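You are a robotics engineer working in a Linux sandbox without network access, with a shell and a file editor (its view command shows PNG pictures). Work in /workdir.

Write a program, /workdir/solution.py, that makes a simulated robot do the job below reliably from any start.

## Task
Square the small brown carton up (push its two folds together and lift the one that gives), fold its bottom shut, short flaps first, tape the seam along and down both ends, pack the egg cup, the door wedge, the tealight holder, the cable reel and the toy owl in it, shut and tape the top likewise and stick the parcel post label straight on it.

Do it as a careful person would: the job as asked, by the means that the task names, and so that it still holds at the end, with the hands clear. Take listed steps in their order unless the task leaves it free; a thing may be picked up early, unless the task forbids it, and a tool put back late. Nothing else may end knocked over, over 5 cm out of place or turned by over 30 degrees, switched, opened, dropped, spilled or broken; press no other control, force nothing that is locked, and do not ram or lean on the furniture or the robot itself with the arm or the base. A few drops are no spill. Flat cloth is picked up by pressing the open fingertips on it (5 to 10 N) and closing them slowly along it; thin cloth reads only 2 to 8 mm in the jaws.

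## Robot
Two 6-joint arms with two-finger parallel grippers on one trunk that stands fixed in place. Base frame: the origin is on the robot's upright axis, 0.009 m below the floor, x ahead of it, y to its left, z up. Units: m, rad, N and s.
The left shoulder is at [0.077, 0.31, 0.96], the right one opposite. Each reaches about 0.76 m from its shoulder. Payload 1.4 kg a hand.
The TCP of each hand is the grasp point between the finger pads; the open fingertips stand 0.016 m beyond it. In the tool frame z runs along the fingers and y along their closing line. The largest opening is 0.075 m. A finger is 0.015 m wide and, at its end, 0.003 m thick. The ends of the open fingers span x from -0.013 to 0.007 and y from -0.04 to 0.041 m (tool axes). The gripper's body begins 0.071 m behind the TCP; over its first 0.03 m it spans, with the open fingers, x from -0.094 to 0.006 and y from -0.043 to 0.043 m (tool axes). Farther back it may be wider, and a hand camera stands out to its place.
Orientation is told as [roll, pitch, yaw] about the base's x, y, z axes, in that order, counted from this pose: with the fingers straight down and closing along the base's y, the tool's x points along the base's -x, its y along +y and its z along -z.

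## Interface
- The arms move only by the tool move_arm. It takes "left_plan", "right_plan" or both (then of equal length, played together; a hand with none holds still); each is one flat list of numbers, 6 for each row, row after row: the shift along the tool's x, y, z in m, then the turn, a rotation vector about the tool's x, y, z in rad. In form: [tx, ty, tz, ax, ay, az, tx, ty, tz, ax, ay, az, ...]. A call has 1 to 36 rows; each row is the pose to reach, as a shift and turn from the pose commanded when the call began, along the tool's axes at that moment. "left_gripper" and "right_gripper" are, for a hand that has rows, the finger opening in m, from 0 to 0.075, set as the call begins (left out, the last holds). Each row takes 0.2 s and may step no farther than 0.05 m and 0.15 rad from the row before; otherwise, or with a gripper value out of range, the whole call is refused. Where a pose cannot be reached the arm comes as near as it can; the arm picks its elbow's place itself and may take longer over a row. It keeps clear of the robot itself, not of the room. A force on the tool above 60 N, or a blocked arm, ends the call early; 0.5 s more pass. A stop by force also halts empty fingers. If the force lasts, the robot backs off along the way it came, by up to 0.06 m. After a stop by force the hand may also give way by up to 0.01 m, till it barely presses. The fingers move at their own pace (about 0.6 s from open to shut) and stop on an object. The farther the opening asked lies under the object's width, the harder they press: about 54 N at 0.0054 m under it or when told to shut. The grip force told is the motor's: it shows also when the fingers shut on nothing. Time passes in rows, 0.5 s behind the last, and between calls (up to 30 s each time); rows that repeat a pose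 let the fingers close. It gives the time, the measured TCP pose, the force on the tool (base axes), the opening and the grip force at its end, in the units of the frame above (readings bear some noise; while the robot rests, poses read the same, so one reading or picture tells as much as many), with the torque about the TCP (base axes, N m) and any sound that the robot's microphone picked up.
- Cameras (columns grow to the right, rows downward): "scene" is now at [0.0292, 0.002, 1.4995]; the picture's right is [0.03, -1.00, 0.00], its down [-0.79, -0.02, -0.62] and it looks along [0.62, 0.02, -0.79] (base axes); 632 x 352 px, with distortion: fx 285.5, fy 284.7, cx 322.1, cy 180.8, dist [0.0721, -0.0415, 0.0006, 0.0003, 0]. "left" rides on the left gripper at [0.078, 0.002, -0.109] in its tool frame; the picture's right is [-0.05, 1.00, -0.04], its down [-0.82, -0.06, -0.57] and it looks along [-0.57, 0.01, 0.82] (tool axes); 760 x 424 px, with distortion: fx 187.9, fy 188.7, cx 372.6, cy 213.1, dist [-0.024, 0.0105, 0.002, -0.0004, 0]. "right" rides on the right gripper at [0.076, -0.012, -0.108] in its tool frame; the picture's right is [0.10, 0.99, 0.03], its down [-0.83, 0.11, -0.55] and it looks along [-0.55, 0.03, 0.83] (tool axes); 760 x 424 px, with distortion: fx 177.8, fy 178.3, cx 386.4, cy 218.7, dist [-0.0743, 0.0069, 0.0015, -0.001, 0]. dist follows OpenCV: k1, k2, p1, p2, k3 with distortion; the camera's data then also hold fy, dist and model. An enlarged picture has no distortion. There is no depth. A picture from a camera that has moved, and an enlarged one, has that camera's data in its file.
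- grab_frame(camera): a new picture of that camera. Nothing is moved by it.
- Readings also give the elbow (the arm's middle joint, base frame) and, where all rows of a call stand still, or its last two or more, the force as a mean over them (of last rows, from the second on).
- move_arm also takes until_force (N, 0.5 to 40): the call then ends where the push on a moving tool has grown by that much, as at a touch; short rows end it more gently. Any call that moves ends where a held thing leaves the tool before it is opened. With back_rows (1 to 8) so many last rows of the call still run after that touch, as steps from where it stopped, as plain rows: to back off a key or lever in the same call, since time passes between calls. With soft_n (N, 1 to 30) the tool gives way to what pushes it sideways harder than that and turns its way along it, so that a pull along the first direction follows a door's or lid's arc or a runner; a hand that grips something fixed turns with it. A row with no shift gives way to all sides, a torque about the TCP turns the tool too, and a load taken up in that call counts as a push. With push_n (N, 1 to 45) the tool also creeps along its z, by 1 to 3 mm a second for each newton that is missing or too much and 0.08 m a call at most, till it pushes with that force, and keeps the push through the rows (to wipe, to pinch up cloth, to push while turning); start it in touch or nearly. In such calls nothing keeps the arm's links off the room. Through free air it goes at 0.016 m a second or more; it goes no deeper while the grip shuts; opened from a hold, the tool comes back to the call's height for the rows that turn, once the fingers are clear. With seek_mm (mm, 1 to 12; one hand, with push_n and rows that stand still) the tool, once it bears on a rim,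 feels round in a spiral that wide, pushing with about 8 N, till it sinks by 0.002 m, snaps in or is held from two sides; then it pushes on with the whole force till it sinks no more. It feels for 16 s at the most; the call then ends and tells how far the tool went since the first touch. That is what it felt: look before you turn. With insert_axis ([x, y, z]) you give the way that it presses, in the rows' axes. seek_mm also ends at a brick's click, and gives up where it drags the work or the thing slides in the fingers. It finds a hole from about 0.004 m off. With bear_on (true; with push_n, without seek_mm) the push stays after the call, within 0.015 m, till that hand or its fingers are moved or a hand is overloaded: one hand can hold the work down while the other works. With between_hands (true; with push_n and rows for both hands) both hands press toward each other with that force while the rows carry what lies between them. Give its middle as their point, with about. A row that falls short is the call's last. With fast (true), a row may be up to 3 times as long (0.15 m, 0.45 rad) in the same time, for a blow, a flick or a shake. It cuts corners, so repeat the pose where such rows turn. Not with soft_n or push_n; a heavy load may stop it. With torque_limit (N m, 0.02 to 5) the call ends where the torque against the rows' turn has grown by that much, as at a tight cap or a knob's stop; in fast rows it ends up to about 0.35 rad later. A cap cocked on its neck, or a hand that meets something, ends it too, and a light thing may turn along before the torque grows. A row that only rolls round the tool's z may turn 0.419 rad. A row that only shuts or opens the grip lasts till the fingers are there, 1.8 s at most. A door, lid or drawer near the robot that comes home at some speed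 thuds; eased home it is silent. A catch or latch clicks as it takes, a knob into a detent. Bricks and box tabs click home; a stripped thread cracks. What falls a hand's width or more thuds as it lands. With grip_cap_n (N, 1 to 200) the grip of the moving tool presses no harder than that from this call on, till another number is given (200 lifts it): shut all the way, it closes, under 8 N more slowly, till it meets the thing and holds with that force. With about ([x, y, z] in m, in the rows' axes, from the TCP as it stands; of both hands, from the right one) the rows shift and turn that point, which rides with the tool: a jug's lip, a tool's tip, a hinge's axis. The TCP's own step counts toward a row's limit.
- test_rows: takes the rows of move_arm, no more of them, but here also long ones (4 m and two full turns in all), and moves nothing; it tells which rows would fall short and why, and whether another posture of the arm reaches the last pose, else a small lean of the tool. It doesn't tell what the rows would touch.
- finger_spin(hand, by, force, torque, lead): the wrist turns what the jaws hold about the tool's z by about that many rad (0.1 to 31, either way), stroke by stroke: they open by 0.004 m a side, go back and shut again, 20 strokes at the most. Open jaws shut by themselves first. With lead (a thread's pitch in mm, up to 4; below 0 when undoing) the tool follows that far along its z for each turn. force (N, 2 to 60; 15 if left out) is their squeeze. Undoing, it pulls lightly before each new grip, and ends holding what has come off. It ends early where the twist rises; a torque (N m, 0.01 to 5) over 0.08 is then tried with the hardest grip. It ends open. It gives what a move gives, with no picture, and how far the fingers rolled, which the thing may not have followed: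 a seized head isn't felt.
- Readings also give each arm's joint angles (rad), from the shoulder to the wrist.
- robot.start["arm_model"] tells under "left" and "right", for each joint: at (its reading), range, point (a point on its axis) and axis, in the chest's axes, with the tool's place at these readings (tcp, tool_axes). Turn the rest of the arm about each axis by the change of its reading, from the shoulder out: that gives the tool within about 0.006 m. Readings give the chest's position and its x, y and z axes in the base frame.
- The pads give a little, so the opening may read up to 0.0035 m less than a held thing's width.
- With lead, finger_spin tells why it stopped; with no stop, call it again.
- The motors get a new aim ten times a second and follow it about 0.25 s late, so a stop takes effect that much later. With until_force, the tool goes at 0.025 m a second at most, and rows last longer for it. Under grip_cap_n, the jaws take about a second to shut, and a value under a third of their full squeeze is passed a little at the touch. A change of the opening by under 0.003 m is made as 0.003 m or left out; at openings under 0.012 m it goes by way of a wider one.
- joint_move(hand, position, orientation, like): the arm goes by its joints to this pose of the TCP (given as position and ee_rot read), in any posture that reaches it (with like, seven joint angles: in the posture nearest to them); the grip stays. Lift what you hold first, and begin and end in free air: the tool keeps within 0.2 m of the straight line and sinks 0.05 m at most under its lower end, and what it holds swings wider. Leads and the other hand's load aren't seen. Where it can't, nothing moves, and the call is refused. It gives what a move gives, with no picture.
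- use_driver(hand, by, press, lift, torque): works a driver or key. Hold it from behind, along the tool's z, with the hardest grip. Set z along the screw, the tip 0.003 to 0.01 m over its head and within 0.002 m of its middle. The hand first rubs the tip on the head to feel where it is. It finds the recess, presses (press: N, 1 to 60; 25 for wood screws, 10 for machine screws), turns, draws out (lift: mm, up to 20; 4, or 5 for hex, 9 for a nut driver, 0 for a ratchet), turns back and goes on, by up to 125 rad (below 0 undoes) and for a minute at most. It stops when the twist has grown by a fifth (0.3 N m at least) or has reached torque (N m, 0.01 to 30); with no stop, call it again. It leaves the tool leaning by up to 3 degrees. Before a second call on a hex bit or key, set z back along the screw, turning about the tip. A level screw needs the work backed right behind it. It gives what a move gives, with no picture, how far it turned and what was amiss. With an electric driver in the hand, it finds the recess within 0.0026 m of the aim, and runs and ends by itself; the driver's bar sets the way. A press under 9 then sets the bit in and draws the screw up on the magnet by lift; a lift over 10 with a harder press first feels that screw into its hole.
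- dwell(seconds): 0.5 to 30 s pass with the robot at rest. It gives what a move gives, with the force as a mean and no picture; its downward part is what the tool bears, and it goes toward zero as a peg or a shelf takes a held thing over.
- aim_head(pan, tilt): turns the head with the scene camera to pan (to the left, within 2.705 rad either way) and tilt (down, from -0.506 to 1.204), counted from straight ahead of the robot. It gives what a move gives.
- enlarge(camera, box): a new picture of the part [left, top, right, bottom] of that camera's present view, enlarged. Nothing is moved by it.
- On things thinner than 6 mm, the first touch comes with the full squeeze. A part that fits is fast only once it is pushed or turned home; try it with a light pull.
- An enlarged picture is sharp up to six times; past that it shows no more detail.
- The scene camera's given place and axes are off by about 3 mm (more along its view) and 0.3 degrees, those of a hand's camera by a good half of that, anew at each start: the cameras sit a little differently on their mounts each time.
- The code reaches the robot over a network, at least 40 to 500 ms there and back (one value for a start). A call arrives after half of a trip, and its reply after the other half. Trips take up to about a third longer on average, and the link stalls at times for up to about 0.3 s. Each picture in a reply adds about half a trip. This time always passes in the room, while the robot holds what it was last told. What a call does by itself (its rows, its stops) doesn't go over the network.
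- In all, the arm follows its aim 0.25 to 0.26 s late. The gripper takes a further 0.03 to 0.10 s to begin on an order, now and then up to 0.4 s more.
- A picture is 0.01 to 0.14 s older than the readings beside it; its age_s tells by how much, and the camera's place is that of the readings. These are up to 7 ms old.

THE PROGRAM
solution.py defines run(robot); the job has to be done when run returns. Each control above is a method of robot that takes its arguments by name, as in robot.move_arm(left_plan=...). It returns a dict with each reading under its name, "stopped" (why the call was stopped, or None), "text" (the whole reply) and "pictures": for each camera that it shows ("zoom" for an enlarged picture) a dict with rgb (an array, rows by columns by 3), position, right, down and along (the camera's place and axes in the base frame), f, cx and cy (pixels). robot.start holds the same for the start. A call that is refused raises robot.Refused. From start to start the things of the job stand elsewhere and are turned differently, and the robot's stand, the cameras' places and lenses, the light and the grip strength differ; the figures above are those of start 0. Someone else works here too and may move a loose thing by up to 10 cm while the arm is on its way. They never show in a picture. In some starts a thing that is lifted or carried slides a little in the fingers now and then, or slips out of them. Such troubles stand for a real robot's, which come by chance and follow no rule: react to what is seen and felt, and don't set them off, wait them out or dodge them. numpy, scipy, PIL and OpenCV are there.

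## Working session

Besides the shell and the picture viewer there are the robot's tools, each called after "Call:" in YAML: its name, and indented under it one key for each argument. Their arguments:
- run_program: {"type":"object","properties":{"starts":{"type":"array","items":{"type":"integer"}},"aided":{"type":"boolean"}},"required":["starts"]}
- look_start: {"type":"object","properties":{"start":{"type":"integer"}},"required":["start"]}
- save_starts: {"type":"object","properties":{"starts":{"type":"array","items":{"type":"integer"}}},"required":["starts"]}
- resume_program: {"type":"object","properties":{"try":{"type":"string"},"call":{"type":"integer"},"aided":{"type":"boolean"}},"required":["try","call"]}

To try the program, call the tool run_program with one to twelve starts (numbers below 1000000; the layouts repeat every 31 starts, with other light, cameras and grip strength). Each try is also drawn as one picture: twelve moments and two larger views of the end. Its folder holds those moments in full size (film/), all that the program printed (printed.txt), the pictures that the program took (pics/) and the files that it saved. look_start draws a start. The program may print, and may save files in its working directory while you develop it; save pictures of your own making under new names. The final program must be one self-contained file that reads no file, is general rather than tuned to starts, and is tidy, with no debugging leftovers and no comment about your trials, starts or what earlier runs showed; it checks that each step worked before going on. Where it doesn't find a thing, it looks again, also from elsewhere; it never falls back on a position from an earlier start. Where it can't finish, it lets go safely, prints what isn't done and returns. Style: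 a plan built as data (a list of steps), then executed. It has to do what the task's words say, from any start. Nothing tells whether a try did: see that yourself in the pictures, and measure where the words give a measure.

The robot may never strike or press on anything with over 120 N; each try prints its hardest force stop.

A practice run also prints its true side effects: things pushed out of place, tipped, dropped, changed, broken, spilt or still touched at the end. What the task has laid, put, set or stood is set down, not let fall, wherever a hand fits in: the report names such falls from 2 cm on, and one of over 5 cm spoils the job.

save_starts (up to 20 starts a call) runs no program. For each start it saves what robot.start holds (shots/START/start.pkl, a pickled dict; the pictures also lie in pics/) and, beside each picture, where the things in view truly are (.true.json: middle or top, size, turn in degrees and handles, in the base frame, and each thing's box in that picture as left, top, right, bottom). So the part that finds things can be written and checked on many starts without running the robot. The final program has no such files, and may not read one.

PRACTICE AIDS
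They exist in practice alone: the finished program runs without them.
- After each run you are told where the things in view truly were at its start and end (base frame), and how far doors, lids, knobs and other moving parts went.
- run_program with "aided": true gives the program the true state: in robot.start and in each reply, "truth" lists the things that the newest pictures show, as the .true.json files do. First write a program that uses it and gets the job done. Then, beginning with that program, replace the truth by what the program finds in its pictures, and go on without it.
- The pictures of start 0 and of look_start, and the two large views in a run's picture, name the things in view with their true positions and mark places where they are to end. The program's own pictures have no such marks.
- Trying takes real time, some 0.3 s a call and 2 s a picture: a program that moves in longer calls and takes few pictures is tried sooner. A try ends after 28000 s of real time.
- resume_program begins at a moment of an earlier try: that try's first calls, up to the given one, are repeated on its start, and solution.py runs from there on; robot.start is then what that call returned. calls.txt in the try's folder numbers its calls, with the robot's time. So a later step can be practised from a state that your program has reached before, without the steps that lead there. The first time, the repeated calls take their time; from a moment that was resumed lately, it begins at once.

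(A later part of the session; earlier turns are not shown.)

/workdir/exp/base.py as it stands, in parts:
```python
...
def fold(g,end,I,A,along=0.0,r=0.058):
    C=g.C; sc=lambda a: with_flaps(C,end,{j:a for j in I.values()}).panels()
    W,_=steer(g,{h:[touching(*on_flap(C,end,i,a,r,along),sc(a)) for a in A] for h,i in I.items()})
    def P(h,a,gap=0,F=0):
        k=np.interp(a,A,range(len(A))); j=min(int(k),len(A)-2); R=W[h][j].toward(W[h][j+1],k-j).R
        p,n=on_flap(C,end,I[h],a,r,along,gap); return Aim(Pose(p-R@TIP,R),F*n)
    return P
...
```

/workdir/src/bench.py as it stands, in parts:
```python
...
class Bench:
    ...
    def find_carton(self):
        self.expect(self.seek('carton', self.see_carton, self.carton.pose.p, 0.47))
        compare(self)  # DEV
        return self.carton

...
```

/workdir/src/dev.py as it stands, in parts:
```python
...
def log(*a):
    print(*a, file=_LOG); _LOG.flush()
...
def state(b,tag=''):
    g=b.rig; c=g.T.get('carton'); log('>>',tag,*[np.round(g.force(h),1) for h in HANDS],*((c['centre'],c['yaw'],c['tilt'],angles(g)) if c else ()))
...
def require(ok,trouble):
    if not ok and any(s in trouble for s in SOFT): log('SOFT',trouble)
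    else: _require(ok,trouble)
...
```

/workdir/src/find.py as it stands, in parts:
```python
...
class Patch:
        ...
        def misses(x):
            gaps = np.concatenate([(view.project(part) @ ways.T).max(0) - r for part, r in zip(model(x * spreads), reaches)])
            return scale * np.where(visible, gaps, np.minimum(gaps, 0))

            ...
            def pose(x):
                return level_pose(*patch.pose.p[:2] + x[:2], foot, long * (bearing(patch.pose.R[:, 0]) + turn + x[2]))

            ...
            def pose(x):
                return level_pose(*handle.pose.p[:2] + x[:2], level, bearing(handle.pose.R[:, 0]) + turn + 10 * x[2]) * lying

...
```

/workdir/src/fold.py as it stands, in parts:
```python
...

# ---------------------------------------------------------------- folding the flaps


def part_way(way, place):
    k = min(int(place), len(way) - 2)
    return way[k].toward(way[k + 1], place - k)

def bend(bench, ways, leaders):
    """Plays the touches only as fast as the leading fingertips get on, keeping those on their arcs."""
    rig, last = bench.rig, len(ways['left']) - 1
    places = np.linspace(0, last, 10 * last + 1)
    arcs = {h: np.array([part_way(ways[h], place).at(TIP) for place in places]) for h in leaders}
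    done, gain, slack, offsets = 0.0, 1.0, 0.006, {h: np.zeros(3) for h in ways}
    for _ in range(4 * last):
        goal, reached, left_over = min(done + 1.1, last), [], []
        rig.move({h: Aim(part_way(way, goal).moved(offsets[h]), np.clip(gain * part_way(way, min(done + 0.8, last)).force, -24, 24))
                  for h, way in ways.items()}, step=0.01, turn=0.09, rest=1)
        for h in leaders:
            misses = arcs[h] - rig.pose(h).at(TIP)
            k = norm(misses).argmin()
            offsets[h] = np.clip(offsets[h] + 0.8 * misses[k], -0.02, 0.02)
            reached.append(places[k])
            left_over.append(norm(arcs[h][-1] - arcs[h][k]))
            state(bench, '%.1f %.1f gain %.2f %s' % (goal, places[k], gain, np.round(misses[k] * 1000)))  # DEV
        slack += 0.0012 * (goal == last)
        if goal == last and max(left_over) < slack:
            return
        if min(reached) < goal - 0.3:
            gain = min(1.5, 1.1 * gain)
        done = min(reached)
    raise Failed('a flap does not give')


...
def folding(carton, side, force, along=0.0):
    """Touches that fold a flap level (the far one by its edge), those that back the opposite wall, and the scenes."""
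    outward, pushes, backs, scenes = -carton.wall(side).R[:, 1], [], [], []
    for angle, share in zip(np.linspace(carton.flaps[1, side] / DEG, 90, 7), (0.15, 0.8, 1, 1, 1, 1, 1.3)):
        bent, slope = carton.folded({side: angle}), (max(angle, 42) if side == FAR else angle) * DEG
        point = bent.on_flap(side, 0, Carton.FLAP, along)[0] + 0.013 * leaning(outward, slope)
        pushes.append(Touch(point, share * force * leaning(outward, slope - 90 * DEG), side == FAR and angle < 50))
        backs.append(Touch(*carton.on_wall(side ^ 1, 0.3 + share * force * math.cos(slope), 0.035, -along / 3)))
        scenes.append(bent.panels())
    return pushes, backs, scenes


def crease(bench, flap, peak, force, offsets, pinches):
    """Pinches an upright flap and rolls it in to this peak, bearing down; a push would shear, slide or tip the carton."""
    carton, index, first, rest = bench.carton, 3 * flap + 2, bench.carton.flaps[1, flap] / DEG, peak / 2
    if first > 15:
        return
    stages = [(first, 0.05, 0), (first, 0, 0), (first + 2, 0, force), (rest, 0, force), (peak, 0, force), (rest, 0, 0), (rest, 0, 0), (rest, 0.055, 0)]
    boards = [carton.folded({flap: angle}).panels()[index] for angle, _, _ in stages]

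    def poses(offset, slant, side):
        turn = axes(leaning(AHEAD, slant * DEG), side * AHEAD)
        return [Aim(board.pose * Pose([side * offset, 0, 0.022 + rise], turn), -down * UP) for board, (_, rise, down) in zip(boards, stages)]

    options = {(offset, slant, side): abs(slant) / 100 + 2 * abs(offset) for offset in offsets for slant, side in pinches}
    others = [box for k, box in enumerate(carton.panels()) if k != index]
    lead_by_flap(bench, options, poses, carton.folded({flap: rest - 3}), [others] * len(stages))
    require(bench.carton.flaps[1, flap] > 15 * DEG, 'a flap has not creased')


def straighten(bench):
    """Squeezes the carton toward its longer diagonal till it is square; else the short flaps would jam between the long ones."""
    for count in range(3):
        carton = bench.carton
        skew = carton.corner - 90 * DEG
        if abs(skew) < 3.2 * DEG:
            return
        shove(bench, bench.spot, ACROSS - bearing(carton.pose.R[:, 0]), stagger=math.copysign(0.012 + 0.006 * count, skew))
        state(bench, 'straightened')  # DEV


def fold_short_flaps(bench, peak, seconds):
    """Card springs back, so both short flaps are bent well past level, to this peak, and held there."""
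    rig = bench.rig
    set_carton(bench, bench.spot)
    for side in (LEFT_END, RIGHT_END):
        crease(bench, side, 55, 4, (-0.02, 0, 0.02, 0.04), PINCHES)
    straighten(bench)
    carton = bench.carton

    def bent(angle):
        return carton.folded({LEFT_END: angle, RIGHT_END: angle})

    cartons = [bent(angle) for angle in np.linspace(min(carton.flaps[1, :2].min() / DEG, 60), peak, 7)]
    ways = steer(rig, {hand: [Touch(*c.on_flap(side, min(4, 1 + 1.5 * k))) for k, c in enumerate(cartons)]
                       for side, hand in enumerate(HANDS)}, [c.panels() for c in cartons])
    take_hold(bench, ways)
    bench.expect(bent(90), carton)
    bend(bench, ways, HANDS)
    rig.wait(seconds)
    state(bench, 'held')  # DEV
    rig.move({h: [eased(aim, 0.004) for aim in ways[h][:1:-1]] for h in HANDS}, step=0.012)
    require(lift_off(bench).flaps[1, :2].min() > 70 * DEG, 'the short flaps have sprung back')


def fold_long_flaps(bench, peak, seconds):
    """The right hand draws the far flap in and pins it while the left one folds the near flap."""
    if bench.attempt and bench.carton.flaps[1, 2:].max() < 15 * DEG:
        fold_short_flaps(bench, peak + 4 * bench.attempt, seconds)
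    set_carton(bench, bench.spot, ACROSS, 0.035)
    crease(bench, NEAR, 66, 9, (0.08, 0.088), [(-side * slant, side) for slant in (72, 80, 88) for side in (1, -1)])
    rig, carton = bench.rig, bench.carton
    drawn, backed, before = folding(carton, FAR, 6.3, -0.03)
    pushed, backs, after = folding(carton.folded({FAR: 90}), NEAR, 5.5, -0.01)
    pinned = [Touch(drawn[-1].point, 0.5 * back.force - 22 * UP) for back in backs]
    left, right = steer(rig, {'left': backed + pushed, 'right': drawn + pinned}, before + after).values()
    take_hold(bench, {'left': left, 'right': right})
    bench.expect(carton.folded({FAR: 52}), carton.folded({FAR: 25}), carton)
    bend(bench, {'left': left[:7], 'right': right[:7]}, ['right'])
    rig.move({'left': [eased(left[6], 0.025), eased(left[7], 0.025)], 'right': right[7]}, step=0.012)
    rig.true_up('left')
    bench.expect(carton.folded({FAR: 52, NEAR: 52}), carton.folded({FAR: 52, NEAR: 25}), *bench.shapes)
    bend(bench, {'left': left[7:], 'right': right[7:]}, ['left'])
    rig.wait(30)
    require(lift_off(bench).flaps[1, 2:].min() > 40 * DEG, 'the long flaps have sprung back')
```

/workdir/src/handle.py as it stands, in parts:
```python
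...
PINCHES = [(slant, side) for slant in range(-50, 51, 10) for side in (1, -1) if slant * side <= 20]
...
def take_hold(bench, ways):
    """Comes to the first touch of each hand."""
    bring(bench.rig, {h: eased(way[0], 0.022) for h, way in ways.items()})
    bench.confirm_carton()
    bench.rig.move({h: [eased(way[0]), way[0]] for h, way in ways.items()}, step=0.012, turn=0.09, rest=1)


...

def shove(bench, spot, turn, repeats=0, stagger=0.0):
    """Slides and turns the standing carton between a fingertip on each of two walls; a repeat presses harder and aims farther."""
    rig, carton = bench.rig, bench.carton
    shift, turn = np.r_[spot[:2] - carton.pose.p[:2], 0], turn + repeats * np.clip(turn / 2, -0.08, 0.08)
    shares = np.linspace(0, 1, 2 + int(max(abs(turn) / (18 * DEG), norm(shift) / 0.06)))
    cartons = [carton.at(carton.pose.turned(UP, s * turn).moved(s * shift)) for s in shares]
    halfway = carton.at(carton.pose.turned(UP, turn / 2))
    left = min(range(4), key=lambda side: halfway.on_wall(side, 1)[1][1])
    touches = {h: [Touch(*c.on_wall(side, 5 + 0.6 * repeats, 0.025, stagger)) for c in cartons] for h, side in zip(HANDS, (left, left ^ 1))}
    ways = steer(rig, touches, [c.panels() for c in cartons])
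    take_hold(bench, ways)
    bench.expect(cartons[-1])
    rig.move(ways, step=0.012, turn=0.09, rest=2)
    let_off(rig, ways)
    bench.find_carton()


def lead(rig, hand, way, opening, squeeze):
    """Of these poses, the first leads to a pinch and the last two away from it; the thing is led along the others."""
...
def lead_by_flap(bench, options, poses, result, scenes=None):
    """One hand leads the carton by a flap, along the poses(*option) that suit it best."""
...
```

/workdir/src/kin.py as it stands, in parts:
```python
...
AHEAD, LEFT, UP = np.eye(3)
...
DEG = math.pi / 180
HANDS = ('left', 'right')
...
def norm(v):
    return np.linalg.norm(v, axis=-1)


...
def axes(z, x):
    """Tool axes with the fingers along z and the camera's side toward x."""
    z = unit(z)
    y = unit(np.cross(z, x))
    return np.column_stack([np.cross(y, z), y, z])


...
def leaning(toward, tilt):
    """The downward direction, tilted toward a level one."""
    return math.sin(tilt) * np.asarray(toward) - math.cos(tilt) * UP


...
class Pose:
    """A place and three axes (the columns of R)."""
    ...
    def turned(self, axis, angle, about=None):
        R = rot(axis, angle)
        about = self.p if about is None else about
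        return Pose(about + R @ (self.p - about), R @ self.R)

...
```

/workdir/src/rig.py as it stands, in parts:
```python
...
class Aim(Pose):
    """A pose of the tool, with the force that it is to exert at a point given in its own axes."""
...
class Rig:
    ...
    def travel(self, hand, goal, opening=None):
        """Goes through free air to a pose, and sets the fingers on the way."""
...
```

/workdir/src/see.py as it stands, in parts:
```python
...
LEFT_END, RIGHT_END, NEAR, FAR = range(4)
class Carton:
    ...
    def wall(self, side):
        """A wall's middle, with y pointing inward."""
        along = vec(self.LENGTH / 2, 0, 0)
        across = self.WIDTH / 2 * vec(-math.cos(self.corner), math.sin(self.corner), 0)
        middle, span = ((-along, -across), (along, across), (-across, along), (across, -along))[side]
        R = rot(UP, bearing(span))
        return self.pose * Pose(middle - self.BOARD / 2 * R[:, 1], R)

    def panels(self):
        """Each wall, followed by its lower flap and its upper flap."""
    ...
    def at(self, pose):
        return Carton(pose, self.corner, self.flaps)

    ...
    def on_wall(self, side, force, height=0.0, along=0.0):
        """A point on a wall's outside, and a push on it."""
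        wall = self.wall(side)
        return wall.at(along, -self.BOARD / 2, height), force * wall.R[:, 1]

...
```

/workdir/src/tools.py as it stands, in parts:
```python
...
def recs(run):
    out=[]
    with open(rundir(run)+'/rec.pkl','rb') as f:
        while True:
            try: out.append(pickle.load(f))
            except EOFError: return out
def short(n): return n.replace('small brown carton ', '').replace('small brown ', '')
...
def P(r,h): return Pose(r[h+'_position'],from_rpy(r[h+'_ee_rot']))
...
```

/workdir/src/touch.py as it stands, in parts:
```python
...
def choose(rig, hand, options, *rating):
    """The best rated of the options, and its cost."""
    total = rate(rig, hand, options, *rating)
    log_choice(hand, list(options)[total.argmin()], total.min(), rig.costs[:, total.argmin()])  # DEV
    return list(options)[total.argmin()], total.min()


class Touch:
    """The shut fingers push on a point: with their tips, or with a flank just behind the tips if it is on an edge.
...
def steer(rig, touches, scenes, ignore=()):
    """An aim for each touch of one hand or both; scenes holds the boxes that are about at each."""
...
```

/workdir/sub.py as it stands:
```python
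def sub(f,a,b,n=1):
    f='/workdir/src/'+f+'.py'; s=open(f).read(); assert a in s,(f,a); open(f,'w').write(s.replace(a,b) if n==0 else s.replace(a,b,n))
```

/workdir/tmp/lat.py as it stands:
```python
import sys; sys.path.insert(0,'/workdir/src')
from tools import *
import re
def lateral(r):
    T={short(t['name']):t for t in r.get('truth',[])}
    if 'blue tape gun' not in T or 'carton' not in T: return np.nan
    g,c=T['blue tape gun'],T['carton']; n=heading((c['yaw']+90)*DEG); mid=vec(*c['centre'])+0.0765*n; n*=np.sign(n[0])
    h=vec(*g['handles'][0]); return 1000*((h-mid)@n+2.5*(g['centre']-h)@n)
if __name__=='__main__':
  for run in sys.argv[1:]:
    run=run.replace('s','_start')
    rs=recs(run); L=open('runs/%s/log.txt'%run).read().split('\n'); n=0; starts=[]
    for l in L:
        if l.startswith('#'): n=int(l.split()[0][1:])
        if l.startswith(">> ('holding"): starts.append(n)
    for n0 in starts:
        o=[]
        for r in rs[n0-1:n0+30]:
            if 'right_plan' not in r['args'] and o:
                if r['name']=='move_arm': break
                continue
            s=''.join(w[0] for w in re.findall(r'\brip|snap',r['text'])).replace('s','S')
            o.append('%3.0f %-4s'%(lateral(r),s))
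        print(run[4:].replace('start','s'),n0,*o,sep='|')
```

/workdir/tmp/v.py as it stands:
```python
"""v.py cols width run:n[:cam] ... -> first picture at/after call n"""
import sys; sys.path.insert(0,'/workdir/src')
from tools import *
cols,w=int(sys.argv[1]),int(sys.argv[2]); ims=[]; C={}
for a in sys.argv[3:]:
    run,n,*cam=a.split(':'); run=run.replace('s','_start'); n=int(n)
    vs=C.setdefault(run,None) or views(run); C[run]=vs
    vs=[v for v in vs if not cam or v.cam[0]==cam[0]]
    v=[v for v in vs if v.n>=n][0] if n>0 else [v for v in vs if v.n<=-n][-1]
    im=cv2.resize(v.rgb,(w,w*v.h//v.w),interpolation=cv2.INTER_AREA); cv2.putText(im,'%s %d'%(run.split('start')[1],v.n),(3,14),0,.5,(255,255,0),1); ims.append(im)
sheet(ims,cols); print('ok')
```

```bash
cd /workdir && awk '/===== fold the long bottom flaps attempt 1/{f=1} /not to be seen/{f=0} f' runs/067_start25/log.txt | cut -c1-150 | head -60; python3 tmp/v.py 3 520 067s25:283:s 067s25:287:s 067s25:292:s
```

```text
===== fold the long bottom flaps attempt 1 call 275 t 954.5 cpu 36
steer 0.8 l 1,0,1 r 1,0,1
#276 move_arm t=966.2 {'left_gripper': 0.0}
     l [0.6310 0.0236 0.9094 | 35.1 -66.6 -115.4] F[-0.3, -0.5, -0.8] w0.0000
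#277 move_arm t=968.1 
     l [0.5763 -0.0945 0.9021 | 57.8 -64.3 -153.5] F[-1.3, 1.0, 0.3] w0.0000
#278 move_arm t=973.6 {'right_gripper': 0.0}
     r [0.4302 -0.3615 0.9037 | 53.9 -38.9 4.9] F[-0.9, 0.2, -0.6] w0.0000
#279 enlarge t=None {'camera': 'scene', 'box': [227, 78, 446, 200]}
carton [ 0.506  -0.2289  0.8716] yaw -119.8 corner 90.6 [ 1.  9. -1.  1. 90. 90. 23. 27.] share 0.93 cover 0.96 off [-0.  0.  0.]
#280 move_arm t=976.0 
     l [0.5652 -0.1169 0.9063 | 60.9 -63.8 -157.4] F[3.1, 4.1, 0.6] w0.0000
     r [0.4415 -0.3416 0.8981 | 54.8 -38.3 4.4] F[-3.5, -3.2, 0.2] w0.0000
#281 move_arm t=979.5 
     l [0.4727 -0.0667 0.9051 | 63.2 -62.1 -159.0] F[0.8, 3.7, 0.9] w0.0000
     r [0.4595 -0.3243 0.8987 | 38.7 -54.2 26.2] F[1.0, -5.2, -0.2] w0.0000
#282 move_arm t=981.4 
     l [0.4679 -0.0411 0.8939 | 58.7 -64.4 -154.4] F[0.3, -1.6, -1.3] w0.0000
     r [0.4599 -0.3466 0.9042 | 37.0 -55.4 28.1] F[-0.3, 0.2, 0.0] w0.0000
#283 enlarge t=None {'camera': 'scene', 'box': [222, 89, 441, 211]}
carton [ 0.4703 -0.1873  0.8716] yaw -98.1 corner 101.3 [ 2.  7. -1.  1. 90. 90. 23. 26.] share 0.08 cover 0.46 off [5. 8. 0.]
carton [ 0.5591 -0.2081  0.8716] yaw -96.1 corner 88.7 [ 0.  5.  1.  1. 90. 90. 22. 26.] share 0.88 cover 0.99 off [ 94. -13.   0.]
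  true [76. -6. -0.] -96.0 90 bbf:27 btf:7? bw:87 fbf:22 ftf:1 lbf:92 ltf:0 lw:91 rbf:91 rtf:0 rw:91
steer 0.7 l 0,0,0 r 1,1,1
#284 move_arm t=984.9 {'left_gripper': 0.0}
     l [0.5691 -0.0577 0.9033 | 59.8 -63.8 -141.9] F[-0.2, 0.1, 0.5] w0.0000
#285 move_arm t=993.1 {'right_gripper': 0.0}
     r [0.5410 -0.3603 0.9086 | -30.6 57.0 -145.6] F[-0.6, 1.0, 1.1] w0.0000
#286 move_arm t=994.5 
     r [0.5417 -0.3590 0.9022 | -35.7 55.2 -151.0] F[0.9, 0.1, 0.3] w0.0000
#287 enlarge t=None {'camera': 'scene', 'box': [217, 68, 436, 190]}
carton [ 0.559  -0.2079  0.8716] yaw -96.0 corner 88.9 [ 1.  2.  1.  1. 90. 90. 21. 26.] share 0.89 cover 0.99 off [-0.  0.  0.]
#288 move_arm t=997.3 
     l [0.5676 -0.0796 0.9057 | 60.7 -63.8 -142.8] F[-0.9, 5.8, 0.4] w0.0000
     r [0.5415 -0.3352 0.8948 | -37.9 54.6 -152.7] F[-0.2, -5.0, -0.1] w0.0000
#289 move_arm t=1000.8 
     l [0.4658 -0.0675 0.9129 | 66.4 -62.2 -147.4] F[1.3, 4.3, 1.2] w0.0000
     r [0.4688 -0.3255 0.8985 | -38.7 54.8 -154.1] F[2.0, -7.3, 0.7] w0.0000
#290 move_arm t=1002.8 
     l [0.4552 -0.0412 0.8940 | 57.9 -64.4 -139.4] F[0.3, -1.0, 0.1] w0.0000
     r [0.4708 -0.3467 0.9045 | -36.9 55.8 -151.9] F[-1.6, 2.2, 0.0] w0.0000
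     !! heard: thud, thud, thud
#291 enlarge t=None {'camera': 'scene', 'box': [222, 89, 441, 211]}
carton [ 0.4368 -0.2014  0.8716] yaw -77.1 corner 88.9 [ 0.  5. -3.  1. 90. 90. 23. 26.] share 0.03 cover -0.06 off [-28.  -6.   0.]
carton [ 0.2081 -0.0807  0.8716] yaw -91.5 corner 87.7 [ 0.  5.  1.  1. 90. 90. 22. 25.] share 0.90 cover 0.79 off [-257.  114.    0.]
#292 move_arm t=1011.7 
     l [0.1948 0.5580 0.9602 | -4.1 -10.3 54.5] F[-0.7, -1.0, -1.6] w0.0000
#293 move_arm t=1013.4 
     l [0.1002 0.5197 0.9970 | -0.2 0.1 73.9] F[1.0, 1.3, -0.5] w0.0000
#294 move_arm t=1017.8 
     r [0.1032 -0.5226 0.9992 | 0.3 -0.2 -74.6] F[0.3, -0.9, -0.2] w0.0000
#295 enlarge t=None {'camera': 'scene', 'box': [222, 89, 441, 211]}
carton [ 0.4179 -0.194   0.8716] yaw -91.3 corner 89.0 [ 0.  5. -4.  1. 90. 90. 22. 26.] share 0.12 cover 0.03 off [-47.   1.   0.]
carton [ 0.2082 -0.0784  0.8716] yaw -91.5 corner 86.7 [ 0.  5.  1.  1. 90. 90. 22. 25.] share 0.91 cover 0.75 off [-257.  117.    0.]
#296 enlarge t=None {'camera': 'scene', 'box': [135, 66, 507, 273]}
carton [ 0.417  -0.1994  0.8716] yaw -91.7 corner 88.0 [ 0.  5. -4.  1. 90. 90. 22. 26.] share 0.11 cover -0.01 off [-48.  -4.   0.]
carton [ 0.9487 -0.4253  0.8716] yaw -91.4 corner 90.1 [ 3.  5. -4.  1. 90. 90. 22. 26.] share 0.53 cover 0.00 off [ 484. -230.   -0.]
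viewing left 1209 0.60
#297 move_arm t=1028.0 
     l [0.5470 0.2366 0.9980 | 57.3 -4.3 -105.8] F[-0.2, 0.0, 0.7] w0.0000
ok
```

```bash
cd /workdir && python3 - <<'E'
import sys; sys.path.insert(0,'src')
from tools import *
for r in recs('067_start25'):
    if 278<=r['n']<=292:
        t=[t for t in r.get('truth',[]) if short(t['name'])=='carton']
        print(r['n'], [(x['centre'],x['yaw'],x['tilt']) for x in t], *([np.round(P(r,h).at(0,0,.016),3) for h in HANDS]+[np.round(P(r,h).R[:,2],2) for h in HANDS] if 'left_position' in r else []))
E
```

```text
278 [([0.433, -0.188, 0.863], -120.0, 90)] [ 0.561 -0.116  0.908] [ 0.428 -0.345  0.886] [-0.02 -0.98 -0.21] [ 0.3   0.83 -0.46]
279 [([0.433, -0.188, 0.863], -120.0, 90)]
280 [([0.433, -0.188, 0.863], -120.0, 90)] [ 0.551 -0.138  0.914] [ 0.439 -0.325  0.881] [-0.03 -0.98 -0.19] [ 0.29  0.84 -0.45]
281 [([0.408, -0.194, 0.845], -94.0, 61)] [ 0.457 -0.088  0.911] [ 0.457 -0.308  0.881] [-0.02 -0.98 -0.19] [ 0.29  0.84 -0.46]
282 [([0.481, -0.199, 0.863], -96.0, 90)] [ 0.452 -0.063  0.898] [ 0.457 -0.33   0.887] [-0.02 -0.98 -0.2 ] [ 0.3   0.84 -0.46]
283 [([0.476, -0.199, 0.863], -96.0, 90)]
284 [([0.476, -0.199, 0.863], -96.0, 90)] [ 0.557 -0.078  0.912] [ 0.458 -0.331  0.887] [ 0.21 -0.96 -0.18] [ 0.3   0.84 -0.46]
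285 [([0.476, -0.199, 0.863], -96.0, 90)] [ 0.557 -0.077  0.911] [ 0.541 -0.344  0.891] [ 0.22 -0.96 -0.18] [ 0.31  0.83 -0.47]
286 [([0.476, -0.199, 0.863], -96.0, 90)] [ 0.557 -0.077  0.911] [ 0.542 -0.343  0.885] [ 0.22 -0.96 -0.18] [ 0.3   0.83 -0.46]
287 [([0.476, -0.199, 0.863], -96.0, 90)]
288 [([0.477, -0.198, 0.863], -96.0, 90)] [ 0.556 -0.099  0.915] [ 0.541 -0.319  0.878] [ 0.21 -0.96 -0.18] [ 0.29  0.84 -0.46]
289 [([0.418, -0.197, 0.842], -91.0, 58)] [ 0.453 -0.088  0.922] [ 0.469 -0.311  0.88 ] [ 0.23 -0.96 -0.14] [ 0.3   0.84 -0.45]
290 [([0.337, -0.234, 0.041], -76.0, 39)] [ 0.443 -0.062  0.902] [ 0.471 -0.331  0.887] [ 0.22 -0.96 -0.18] [ 0.3   0.84 -0.45]
291 []
292 [] [0.172 0.569 0.941] [ 0.471 -0.331  0.887] [ 0.17  0.18 -0.97] [ 0.3   0.84 -0.45]
```

View /workdir/tmp/a.png

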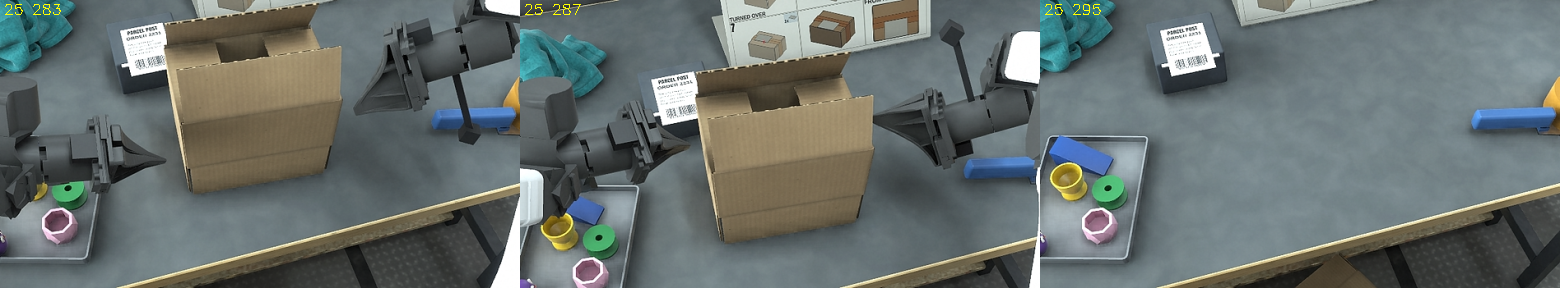

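```bash
cd /workdir && cat > tmp/ms.py <<'E'
import glob,re,sys,numpy as np
for d in sorted(sum((glob.glob('/workdir/runs/%s_start*'%p) for p in sys.argv[1:]),[])):
    L=open(d+'/log.txt').read(); o=[]
    for part in L.split('===== ')[1:]:
        if not part.startswith('fold the'): continue
        st=re.findall(r'^>> (\S+) (\S+) gain \S+ \[([^\]]*)\]',part,re.M)
        if not st: continue
        m=np.array([[float(x) for x in s[2].split()] for s in st])
        if 'short' in part[:20]: o.append('s%.0f'%np.linalg.norm(m,axis=1).max())
        else:
            k=[i for i,s in enumerate(st) if s[0]=='1.1' and i and st[i-1][0]=='6.0']; k=k[0] if k else len(m)
            f=m[:k]; j=f[:,0].argmax()
            o.append('F%.0f(%s@%s) N%.0f'%(np.linalg.norm(f,axis=1).max(),'%d,%d'%(f[j,0],f[j,2]),st[j][1],np.linalg.norm(m[k:],axis=1).max() if k<len(m) else 0))
    print(d.split('/')[-1].replace('_start','s'),' | '.join(o))
E
python3 tmp/ms.py 065 067
```

```text
065s0 s5 | F10(6,-3@4.5) N8
065s10 s6 | s6 | s6 | s6 | s7 | s11 | s4 | s10
065s13 s7 | s12 | s4 | F4(-1,2@1.1) N7 | s8 | F8(0,3@1.0) N8
065s15 s8 | F5(0,1@2.8) N10 | s4 | F6(0,4@1.1) N7
065s16 s14
065s19 s11 | F20(17,-10@4.5) N31 | F7(7,-1@5.5) N10 | s5 | F6(-1,6@1.0) N9
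065s2 s9 | F5(0,4@1.2) N8 | s7 | F8(0,1@3.7) N8
065s23 s22 | s9 | F7(-1,7@1.2) N9 | s9 | F5(1,-1@4.8) N9
065s5 s10 | F4(2,-1@4.7) N7
065s7 s12 | F5(0,2@0.9) N7 | s8 | F7(0,2@1.7) N11
065s8 s12 | F6(0,0@3.4) N7 | s4 | F5(2,-2@4.4) N6
065s9 s5 | F9(8,-4@4.4) N7
067s0 s8 | F6(1,0@4.8) N8
067s1 s7 | F6(5,-3@4.4) N11
067s10 s7 | F5(2,-2@4.7) N8 | s6 | F9(0,4@0.9) N8
067s11 s20 | F6(0,1@3.4) N8 | s7 | F6(-2,4@1.1) N10
067s12 s12 | F4(1,1@2.8) N6 | s8 | F7(-1,3@2.8) N13
067s14 s9 | F15(14,-5@5.2) N9 | s4 | F4(3,-2@4.3) N7
067s16 s12 | F8(-1,4@1.0) N7 | s9 | F7(0,6@0.9) N12
067s25 s6 | s10 | F18(17,-5@6.0) N42
067s3 s10 | F6(5,-3@4.9) N6 | s10 | F9(-2,5@1.2) N11
067s4 s9 | F5(2,-2@4.5) N7 | s7 | F6(1,-1@4.7) N10
067s6 s11 | F6(6,-1@5.0) N6 | s4 | F5(0,2@2.6) N8
067s9 s7 | F7(0,2@2.6) N8 | s9 | F5(1,-1@2.8) N17
```

```bash
cd /workdir && for s in 0 3 12 14 6 4 11 9; do echo -n "s$s: "; A='lw|[lr]bf' ./lg 067_start$s 170 | awk '/===== fold the short bottom/{f=1} /gain/{f=0} f' | grep '^ true\|^carton\|^choose\|^steer' | awk '/^carton/{for(i=1;i<=NF;i++) if($i=="corner") c=$(i+1)} /^choose/{printf "%s ", $3} /^steer/{printf "sh "} /true/{printf "(%s %s %s c%.0f) ", $(NF-4),$(NF-3),$(NF-1), c}'; echo; done
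```

```text
s0: right (-90.0 90 lw=87 c93) right (-88.0 90 lw=86 c93) sh (-68.0 90 lw=76 c104) sh (-62.0 90 lw=76 c104) sh (-74.0 90 lw=92 c88) sh 
s3: right (-92.0 90 lw=84 c96) right (-92.0 90 lw=84 c96) sh (-68.0 90 lw=75 c104) sh (-63.0 90 lw=75 c105) sh (-83.0 90 lw=96 c84) sh 
s12: right (-91.0 90 lw=86 c94) right (-89.0 90 lw=84 c96) sh (-69.0 90 lw=76 c103) sh (-48.0 90 lw=78 c102) sh (-78.0 90 lw=95 c85) sh 
s14: right (-90.0 90 lw=87 c92) right (-89.0 90 lw=86 c93) right (-88.0 90 lw=86 c94) sh (-71.0 90 lw=75 c105) sh (-62.0 90 lw=75 c104) sh (-58.0 90 lw=80 c100) sh 
s6: right (-91.0 90 lw=88 c93) right (-90.0 90 lw=86 c95) right (-91.0 90 lw=84 c96) sh (-74.0 90 lw=76 c104) sh (-59.0 90 lw=76 c103) sh (-57.0 90 lw=76 c104) sh 
s4: right (-90.0 90 lw=85 c95) right (-91.0 90 lw=84 c95) right (-91.0 90 lw=84 c95) sh (-74.0 90 lw=78 c102) sh (-62.0 90 lw=79 c101) sh (-63.0 90 lw=79 c101) sh 
s11: right (-92.0 90 lw=83 c96) right (-92.0 90 lw=84 c96) sh (-70.0 90 lw=75 c105) sh (-58.0 90 lw=74 c105) sh (-81.0 90 lw=99 c81) sh 
s9: right (-83.0 90 lw=80 c100) right (-88.0 90 lw=84 c96) right (-89.0 90 lw=84 c96) sh (-69.0 90 lw=75 c105) sh (-61.0 90 lw=75 c105) sh (-83.0 90 lw=97 c83) sh 
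```

```bash
cd /workdir && cat > tmp/e.py <<'E'
from sub import sub
import re
s=open('src/fold.py').read()
a=s.index('def straighten(bench):'); b=s.index('def fold_short_flaps')
s=s[:a]+'''def straighten(bench):
    """Twists the right end by its flap, with the near wall backed, till the carton is square; else the short flaps jam between the long ones."""
    rig = bench.rig
    for extra in (4, 7, 10):
        carton = bench.carton
        skew, boards = carton.corner - 90 * DEG, carton.panels()
        if skew < 3 * DEG or carton.flaps[1, RIGHT_END] > 50 * DEG:
            return
        board, (point, push) = boards.pop(3 * RIGHT_END + 2), carton.on_wall(NEAR, 1.2, 0.02, -0.085)

        def poses(*pinch):
            above, start = (on_board(board, *pinch, rise) for rise in (0.05, 0))
            end, away = (pose.turned(UP, skew + extra * DEG, carton.wall(RIGHT_END).p) for pose in (start, above))
            return [above, start, Aim(end, -push), end, away]

        way = poses(*choose(rig, 'right', SHORT_PINCHES, poses, 0.003, [boards] * 5, ('carton', 'arm'))[0])
        rig.travel('right', way[0], 0.05)
        take_hold(bench, steer(rig, {'left': [Touch(point, push / 4)]}, [boards]))
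        lead(rig, 'right', way, 0.05, 25)
        bench.find_carton()
        state(bench, 'straightened')  # DEV


'''+s[b:]
open('src/fold.py','w').write(s)
sub('fold', '''def crease(bench, flap, peak, force, offsets, pinches):''', '''def on_board(board, offset, slant, side, rise):
    """A pinch on an upper flap, so far from its middle, slanted along it and with the camera to this side; or the pose this high over it."""
    return board.pose * Pose([side * offset, 0, 0.022 + rise], axes(leaning(AHEAD, slant * DEG), side * AHEAD))


def crease(bench, flap, peak, force, pinches):''')
sub('fold', '''    def poses(offset, slant, side):
        turn = axes(leaning(AHEAD, slant * DEG), side * AHEAD)
        return [Aim(board.pose * Pose([side * offset, 0, 0.022 + rise], turn), -down * UP) for board, (_, rise, down) in zip(boards, stages)]

    options = {(offset, slant, side): abs(slant) / 100 + 2 * abs(offset) for offset in offsets for slant, side in pinches}
''', '''    def poses(*pinch):
        return [Aim(on_board(board, *pinch, rise), -down * UP) for board, (_, rise, down) in zip(boards, stages)]

''')
sub('fold', "lead_by_flap(bench, options, poses, carton.folded", "lead_by_flap(bench, pinches, poses, carton.folded")
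sub('fold', "crease(bench, side, 55, 4, (-0.02, 0, 0.02, 0.04), PINCHES)", "crease(bench, side, 55, 4, SHORT_PINCHES)")
sub('fold', "crease(bench, NEAR, 66, 9, (0.08, 0.088), [(-side * slant, side) for slant in (72, 80, 88) for side in (1, -1)])", "crease(bench, NEAR, 66, 9, LONG_PINCHES)")
sub('fold', '''folding the flaps

''', '''folding the flaps

SHORT_PINCHES = {(offset, slant, side): abs(slant) / 100 + 2 * abs(offset) for offset in (-0.02, 0, 0.02, 0.04) for slant, side in PINCHES}
LONG_PINCHES = {(offset, -side * slant, side): slant / 100 + 2 * offset for offset in (0.08, 0.088) for slant in (72, 80, 88) for side in (1, -1)}

''')
sub('fold', "+ 0.013 * leaning(outward, slope)", "+ np.interp(angle, (30, 60), (0.013, 0.019 if side == FAR else 0.014)) * leaning(outward, slope)")
sub('fold', "            offsets[h] = np.clip(", "            require(norm(misses[k]) < 0.026, 'a fingertip has slipped off its flap')\n            offsets[h] = np.clip(")
sub('handle', '''    touches = {h: [Touch(*c.on_wall(side, 5 + 0.6 * repeats, 0.025, stagger))''', '''    height = np.clip(bench.level + 0.1 - carton.pose.p[2], -0.022, 0.025)
    touches = {h: [Touch(*c.on_wall(side, 5 + 0.6 * repeats, height))''')
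sub('handle', "def shove(bench, spot, turn, repeats=0, stagger=0.0):", "def shove(bench, spot, turn, repeats=0):")
sub('handle', "between a fingertip on each of two walls; a repeat presses harder and aims farther.", "between two fingertips, low enough not to tip it; a repeat presses harder and aims farther.")
E
PYTHONPATH=. python3 tmp/e.py; cat src/tape.py
```

```text
from carry import *  # LOCAL

# ---------------------------------------------------------------- taping

ROLLER, ROLLER_RADIUS = vec(0.235, -0.033, 0), 0.0125


def carrying(lean, roll=0, side=-1):
    """The hand on the gun's handle, with its camera toward the roller (side 1) or away from it."""
    return Pose([0.037 + 0.007 * side, 0, -0.006 * abs(math.cos(roll * DEG))], rot(AHEAD, roll * DEG) @ axes(leaning(AHEAD, lean * DEG), side * AHEAD))


TAPING = carrying(5, 0, 1)


def take_gun(bench, grasp):
    take_up(bench, 'right', 'tape gun', bench.find_gun, lambda gun: gun * grasp, 0.032 if abs(grasp.R[2, 1]) > 0.7 else 0.023, 200)


def gun_grasps(rig, gun):
    """The cost and best grasp for each way of holding the gun; the hand may come rolled, as the handle settles square in the jaws."""
    options = {(lean, face + roll, side): abs(lean - 10) / 100 + abs(roll) / 25
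               for lean in range(-35, 46, 10) for face, most in ((0, 32), (90, 22), (180, 32), (270, 22))
               for side in (1, -1) for roll in np.linspace(-most, most, 9)}
    costs = rate(rig, 'right', options, lambda *o: [before(gun * carrying(*o), gap) for gap in (0, 0.07)], 0.05,
                 [gun_boxes(gun)[1:] + rig.obstacles['table']] * 2, ('tape gun', 'table', 'arm')).reshape(-1, 9)
    return costs.min(1), [list(options)[9 * k + best] for k, best in enumerate(costs.argmin(1))]


def gun_stop(bench, gun):
    """A free place in easy reach for the gun, lying like this."""
    middle = np.r_[gun.at(0.07, 0, 0)[:2], bench.level]
    spot = bench.free_spot(vec(0.42, -0.52), 0.06, 0.13, ['tape gun'], gun.at(GUN_BALLS[::2, :3]) - middle)
    return gun.moved(np.r_[spot - middle[:2], 0])


def drag_gun(bench):
    """Drags the gun by its roller to where its handle can be taken."""
    rig, gun = bench.rig, bench.gun
    back = -heading(bearing(gun.R[:, 0]))
    stops = {turn: gun_stop(bench, gun.turned(UP, turn * DEG)) for turn in range(-75, 76, 25)}
    costs = {turn: gun_grasps(rig, stop)[0].min() + abs(turn) / 50 for turn, stop in stops.items()}

    def poses(turn, tilt, roll, side):
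        start = Pose(gun.at(ROLLER) + 0.008 * UP, rot(back, roll * DEG) @ axes(leaning(back, tilt * DEG), side * back))
        end = stops[turn] * gun.inv() * start
        return [start.back(0.06), start, end, end, end.back(0.06)]

    options = {(turn, tilt, roll, side): cost + abs(tilt) / 100 + abs(roll) / 25
               for turn, cost in costs.items() for tilt in range(-15, 80, 15) for roll in range(-30, 31, 15) for side in (1, -1)}
    best, cost = choose(rig, 'right', options, poses, 0.075, [gun_boxes(gun)[:2] + rig.obstacles['table']] * 2 + [()] * 3, ('tape gun', 'table', 'arm'))
    require(cost < UNREACHED, 'the tape gun lies out of reach')
    way = poses(*best)
    rig.travel('right', way[0], 0.075)
    bench.gun = stops[best[0]]
    rig.obstacles['tape gun'] = gun_boxes(bench.gun)
    lead(rig, 'right', way, 0.075, 200)


def lies_at(gun, place):
    return norm(gun.p - place.p) < 0.025 and gun.angle_to(place) < 10 * DEG


def move_gun(bench, place):
    """Lays the gun at this place; where one grasp does not suit both ends, it is laid down and taken anew on the way."""
    rig = bench.rig
    for _ in range(6):
        if lies_at(bench.find_gun(), place):
            return
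        if gun_grasps(rig, bench.gun)[0].min() > 8:
            drag_gun(bench)
            continue
        stops, rated = [], []
        firm = (level_pose(0, 0, bench.level, yaw * DEG) * lying for yaw in range(0, 360, 30) for lying in GUN_SIDES[:3])
        for more in ([bench.gun, place], (gun_stop(bench, gun) for gun in firm)):
            stops += more
            rated += [gun_grasps(rig, stop) for stop in stops[len(rated):]]
            costs = np.array([cost for cost, _ in rated])
            legs = (costs[:, None] + costs).min(-1) + 2
            if legs[0, 1] < 5.5:
                break
        onward = np.where(np.arange(len(stops)) == 1, 0, np.minimum(legs[:, 1], (legs + legs[:, 1]).min(1)))
        stop = 1 + (legs[0] + onward)[1:].argmin()
        hold = (costs[0] + costs[stop]).argmin()
        log('choose move_gun', stop, stops[stop], vec(*rated[0][1][hold]), vec(*rated[stop][1][hold]).tolist(), '%.2f' % (legs[0, stop] - 3), np.round([costs[0, hold], legs[0, 1], onward[stop]], 1))  # DEV
        take_gun(bench, carrying(*rated[0][1][hold]))
        lay_down(bench, 'right', stops[stop] * carrying(*rated[stop][1][hold]))
        bench.gun = stops[stop]  # DEV
        rig.park()
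    raise Failed('the tape gun does not stay where it is laid')


def gun_place(bench, grasps, left_limit):
    """A place for the gun, right of this limit, where the hand can take it in these grasps; gives its cost too."""
    def place(x, y, yaw):
        return level_pose(x, y, bench.level + GUN_HEIGHT, yaw * DEG)

    def unfit(gun):
        inset = bench.table.local(gun.at([(0.057, 0, 0), (0.129, 0.0265, 0), (0.15, 0, 0)]))[:, :2].min()
        leftmost = max(box.corners()[:, 1].max() for box in gun_boxes(gun))
        return 20 * shortfall(inset, 0.075) + 10 * shortfall(left_limit - leftmost, 0.09) + abs(bearing(gun.R[:, 0]) + 2) / 10

    options = itertools.product(np.arange(0.28, 0.6, 0.02), np.arange(-0.76, -0.48, 0.02), range(-130, -40, 8))
    best, cost = choose(bench.rig, 'right', {option: unfit(place(*option)) for option in options},
                        lambda *o: [(place(*o) * grasp).moved(z * UP) for grasp in grasps for z in (0, 0.07)],
                        0.05, None, ('tape gun', 'table', 'carton', 'arm'))
    return place(*best), cost


def lay_gun_aside(bench):
    """Clears the flat carton's right fold, if possible with the gun lying ready for taping."""
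    bench.squaring_place = squaring_place(bench)
    limit = min(fold.at(right_fold(0))[1] for fold in (left_fold(bench), bench.squaring_place))
    place, cost = gun_place(bench, [TAPING, carrying(15)], limit)
    bench.gun_rest = place if cost < 1.5 else None
    move_gun(bench, bench.gun_rest or gun_place(bench, [carrying(25)], limit)[0])


def lay_gun_ready(bench):
    bench.gun_rest = bench.gun_rest or gun_place(bench, [TAPING, carrying(15)], bench.packing_spot[1] - 0.12)[0]
    move_gun(bench, bench.gun_rest)


def put_gun_back(bench):
    rig = bench.rig
    rig.obstacles['its place'] = gun_boxes(bench.gun_home)
    spot = bench.free_spot(bench.carton.pose.p, 0.16, 0.11, ['carton'])
    del rig.obstacles['its place']
    set_carton(bench, spot, bearing(bench.carton.pose.R[:, 0]))
    rig.park()
    move_gun(bench, bench.gun_home)


def present_grasp(bench):
    """How the gun sits in the jaws. If it has swung far, the table is to straighten it as it is laid back."""
    bench.confirm_load('right')
    hand, bench.rig.held['right'] = bench.rig.pose('right'), None
    grasp = see_grasp(bench.rig.look('right'), bench.view_of(hand.at(0.13, 0, 0), 0.42), bench.level, hand, TAPING)
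    bench.hold('right', 'tape gun', bench.gun * grasp)
    bench.taken['right'] = bench.gun * Pose(grasp.p, TAPING.toward(grasp, 0.4).R)
    require(grasp.angle_to(TAPING) < 10 * DEG and norm(grasp.p - TAPING.p) < 0.018, 'the tape gun has slid in the hand')
    return grasp


def holding_shut(lid, height, force, turn, tilt):
    """The left hand with a fingertip on each long flap."""
    toward = rot(UP, turn * DEG) @ lid.R[:, 0]
    return Aim(fingertips(lid.at(-0.068, 0, height), leaning(toward, tilt * DEG), -toward), -force * UP)


def rolling(lid, grasp, along, height, lean, push=0.0, press=0.0):
    """The right hand with the roller's axle at this place over the seam. The wrist's play draws it aside as it presses."""
    way, across = -lid.R[:, 0], lid.R[:, 1]
    x = rot(-across, lean * DEG) @ -UP
    R = np.column_stack([x, np.cross(x, across), -across])
    gun = Pose(lid.at(along, 0.003 + press / 1000, height) - R @ ROLLER, R)
    return Aim(gun * grasp, push * way - press * UP, grasp.local(ROLLER))


def follow_lid(bench, lid):
    """Sees where the carton, held shut, has been pushed to; its lid should be about here."""
    carton = bench.carton.folded(dict.fromkeys(range(4), 90))
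    carton = carton.at(lid * carton.lid().inv() * carton.pose)
    seen, share = fit_carton(bench.view_of(carton.pose.p, 0.42), bench.level, carton)
    log('held', np.round(lid.local(seen.lid().at([(-.11, 0, 0), (.11, 0, 0)])).ravel() * 1000), '%.2f' % share)  # DEV
    bench.expect(carton.at(seen.pose) if share > 0.4 else carton, bench.shapes[-1])
    return bench.carton.lid()


def press_shut(bench, hold):
    rig, carton, lid = bench.rig, bench.carton, bench.carton.lid()
    stages = [(0.045, 0), (0.03, 10), (0.002, 18), (0.002, 25)] if carton.flaps[1, NEAR] < 80 * DEG else [(0.002, 0), (0.002, 23)]
    rig.move({'left': [holding_shut(lid, *stage, *hold) for stage in stages]}, step=0.01, rest=1)
    state(bench, ('holding', np.round(lid.local(rig.pose('left').at(TIP)), 4)))  # DEV
    require(lid.local(rig.pose('left').at(TIP))[2] < 0.025, 'the flaps do not go down')


def half_raised(bench):
    """The hand with the gun halfway between lying and taping, low over the table and well inside its edge."""
    hand = (bench.gun_rest * TAPING).toward(rolling(bench.carton.lid(), TAPING, 0.2, 0, -25), 0.4)
    roller = bench.table.local(hand.at(TAPING.local(ROLLER)))
    return hand.moved(bench.table.R @ vec(np.clip(0.13 - roller[0], 0, 0.13), 0, 0.065 - roller[2]))


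def lay_strip(bench):
    """The left hand holds the flaps shut while the gun rolls up the right end and along the seam, past its middle."""
    rig, lid = bench.rig, bench.carton.lid()
    wall, corner, push = Carton.LENGTH / 2 + Carton.BOARD + ROLLER_RADIUS, 0.103, 6.5
    hold, _ = choose(rig, 'left', {(turn, tilt): abs(turn) / 60 + abs(tilt - 40) / 50 for turn in (0, 10, 20, 30) for tilt in (35, 45, 55, 65)},
                     lambda *o: [holding_shut(lid, height, 0, *o) for height in (0.075, 0)], 0.06, None, ('carton', 'arm'))
    bring(rig, {'left': holding_shut(lid, 0.075, 0, *hold), 'right': rolling(lid, TAPING, wall + 0.025, -0.032, -25)}, {'left': 0.06, 'right': None})
    bench.confirm_carton()
    grasp = present_grasp(bench)
    press_shut(bench, hold)
    lid, held = follow_lid(bench, lid), rig.aim['left']

    def roll(*stages):
        """Gives where the roller gets to. The left hand takes up most of its push."""
        aims = [rolling(lid * Pose(bench.lane * LEFT), grasp, *stage) for stage in stages]
        rig.move({'right': aims, 'left': [Aim(held, held.force - aim.force * (0.65, 0.65, 0)) for aim in aims]}, step=0.008, turn=0.06, rest=2)
        state(bench, np.round(lid.local((rig.pose('right') * grasp.inv()).at(ROLLER)), 4))  # DEV
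        return lid.local(rig.pose('right').at(grasp.local(ROLLER)))

    for stages in ([(wall, -0.034, -25), (wall, -0.034, -25, push)], [(wall, -0.06, -25, push)]):
        lid = lid * Pose(np.clip(roll(*stages)[0] - wall, -0.02, 0.01) * AHEAD)
    roll((wall, -0.006, -25, push), (wall - 0.003, 0.006, -25, 3), (wall - 0.01, 0.02, -20), (corner, 0.02, -10))
    lid = follow_lid(bench, lid)
    for _ in range(3):
        along, _, height = roll((corner, 0.016, -5), (corner, ROLLER_RADIUS, 0), (corner, ROLLER_RADIUS, 0, 1, push + 1.5))
        require(height > -0.004, 'the roller has slipped off the edge')
        aside = see_ribbon(bench.view_of(lid.at(corner, 0, 0), 0.2), bench.level, lid * Pose([along, 0, 2 * ROLLER_RADIUS]))
        log('aside %.0f lane %.0f' % (1000 * aside, 1000 * bench.lane))  # DEV
        bench.lane = np.clip(bench.lane - 0.8 * aside, -0.02, 0.02)
        if abs(aside) < 0.006:
            break
    roll((-0.03, ROLLER_RADIUS, 0, 1, push + 1.5))
    roll((-0.03, 0.03, -5), (-0.01, 0.145, -25))
    rig.move({'left': [eased(held), eased(held, 0.07)]}, step=0.012)


def tape_end(bench):
    """Tapes the right end and its half of the seam, and looks at the strip from the head and the right hand."""
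    rig = bench.rig
    rig.park()
    lay_gun_ready(bench)
    set_carton(bench, bench.spot, ACROSS, 0.035)
    rig.park()
    take_gun(bench, TAPING)
    rig.travel('right', half_raised(bench))
    lay_strip(bench)
    rig.travel('right', half_raised(bench))
    lay_down(bench, 'right', bench.gun_rest * TAPING)
    rig.park()
    carton = bench.find_carton()
    lid = carton.lid()
    require(taped(bench.view, bench.level, lid, np.outer(np.linspace(-0.005, 0.105, 12), AHEAD)).all(), 'the tape has not stuck all along the seam')
    end = vec(*[(Carton.LENGTH / 2 + Carton.BOARD, 0, -z) for z in (0.013, 0.021, 0.029, 0.037)])
    close = bench.hand_view('right', lid.at(np.vstack([end + 0.07 * LEFT, end - 0.07 * LEFT])), unit(lid.R[:, 0] + UP), carton.panels())
    rig.park()
    require(taped(close, bench.level, lid, end).all(), 'the tape has not stuck to the end')
```

```bash
cd /workdir && python3 tmp/lat.py 067s9 | cut -c1-260 | head -30; grep -n 'XXXXX\|^tape' runs/067_start9/log.txt | cut -c1-150 | head -30
```

```text
s9|245| -1     |  0 r   |  2 r   |  3 r   |  4 r   |  3 rrr | -2 S   
s9|324|  0     | -9 r   | -8 r   |-14     | -8 Sr  |  3 rrr | -3 S   
s9|364|  0     | -1 r   | -3 r   |-14     | -2 Sr  |  3 rr  |  1 S   
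s9|404| -0     | -5 r   | -7 r   |-14     |  4 Sr  |  4 rrr | -5 S   
s9|446|  4     | -2 r   | -3 r   |-15     | -1 Sr  |  6 rr  | -1 S   
s9|488|  4     |  1 r   |  1 r   |  6 r   |  1 r   |  7 rr  | -1 S   
s9|819|157     |154 r   |155 rSr |156 Sr  |156 r   |162 rrr |156 S   
s9|899|-142     |-150 r   |-149 rSr |-145 Sr  |-146 r   |-147 rrr |-155 S   
694:tape [0.28 0.28 0.28 0.29 0.29 0.29 0.29 0.29 0.29 0.29 0.29 0.29]
701:tape [0.34 0.33 0.33 0.32]
706:tape [0.29 0.29 0.29 0.29]
707:tape [-0.   -0.01 -0.01 -0.01]
738:tape [0.29 0.28 0.28 0.28]
739:tape [-0.   -0.01 -0.01 -0.01]
770:tape [-0.   -0.01 -0.01 -0.01]
771:tape [0.28 0.28 0.26 0.25]
907:tape [0.28 0.28 0.28 0.28 0.28 0.28 0.28 0.28 0.28 0.29 0.29 0.28]
914:tape [-0.    0.01  0.31  0.31]
915:XXXXX the tape has not stuck to the end call 346
1014:tape [0.29 0.29 0.29 0.29 0.29 0.29 0.29 0.29 0.29 0.29 0.29 0.29]
1021:tape [-0.02 -0.    0.3   0.3 ]
1022:XXXXX the tape has not stuck to the end call 386
1121:tape [0.29 0.29 0.29 0.29 0.29 0.29 0.29 0.29 0.29 0.29 0.29 0.29]
1132:tape [0.   0.15 0.31 0.31]
1133:XXXXX the tape has not stuck to the end call 428
1232:tape [0.29 0.29 0.29 0.3  0.3  0.29 0.29 0.29 0.29 0.29 0.29 0.29]
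1243:tape [-0.01  0.11  0.3   0.3 ]
1244:XXXXX the tape has not stuck to the end call 470
1344:tape [0.29 0.29 0.29 0.29 0.29 0.29 0.29 0.29 0.29 0.29 0.29 0.29]
1351:tape [0.31 0.31 0.3  0.31]
1629:XXXXX the move was stopped: stopped in row 4 (right hand): the held thing left the tool; the commanded pose is now the measured one call 620
1636:XXXXX the tealight holder has slipped out of the hand call 623
2208:tape [0.27 0.27 0.27 0.27 0.27 0.27 0.27 0.27 0.27 0.27 0.27 0.27]
2215:tape [0.31 0.31 0.31 0.31]
2220:tape [0.27 0.27 0.27 0.28]
2221:tape [-0.   -0.01 -0.01 -0.01]
2252:tape [0.27 0.27 0.26 0.27]
2253:tape [-0.   -0.01 -0.01 -0.  ]
```

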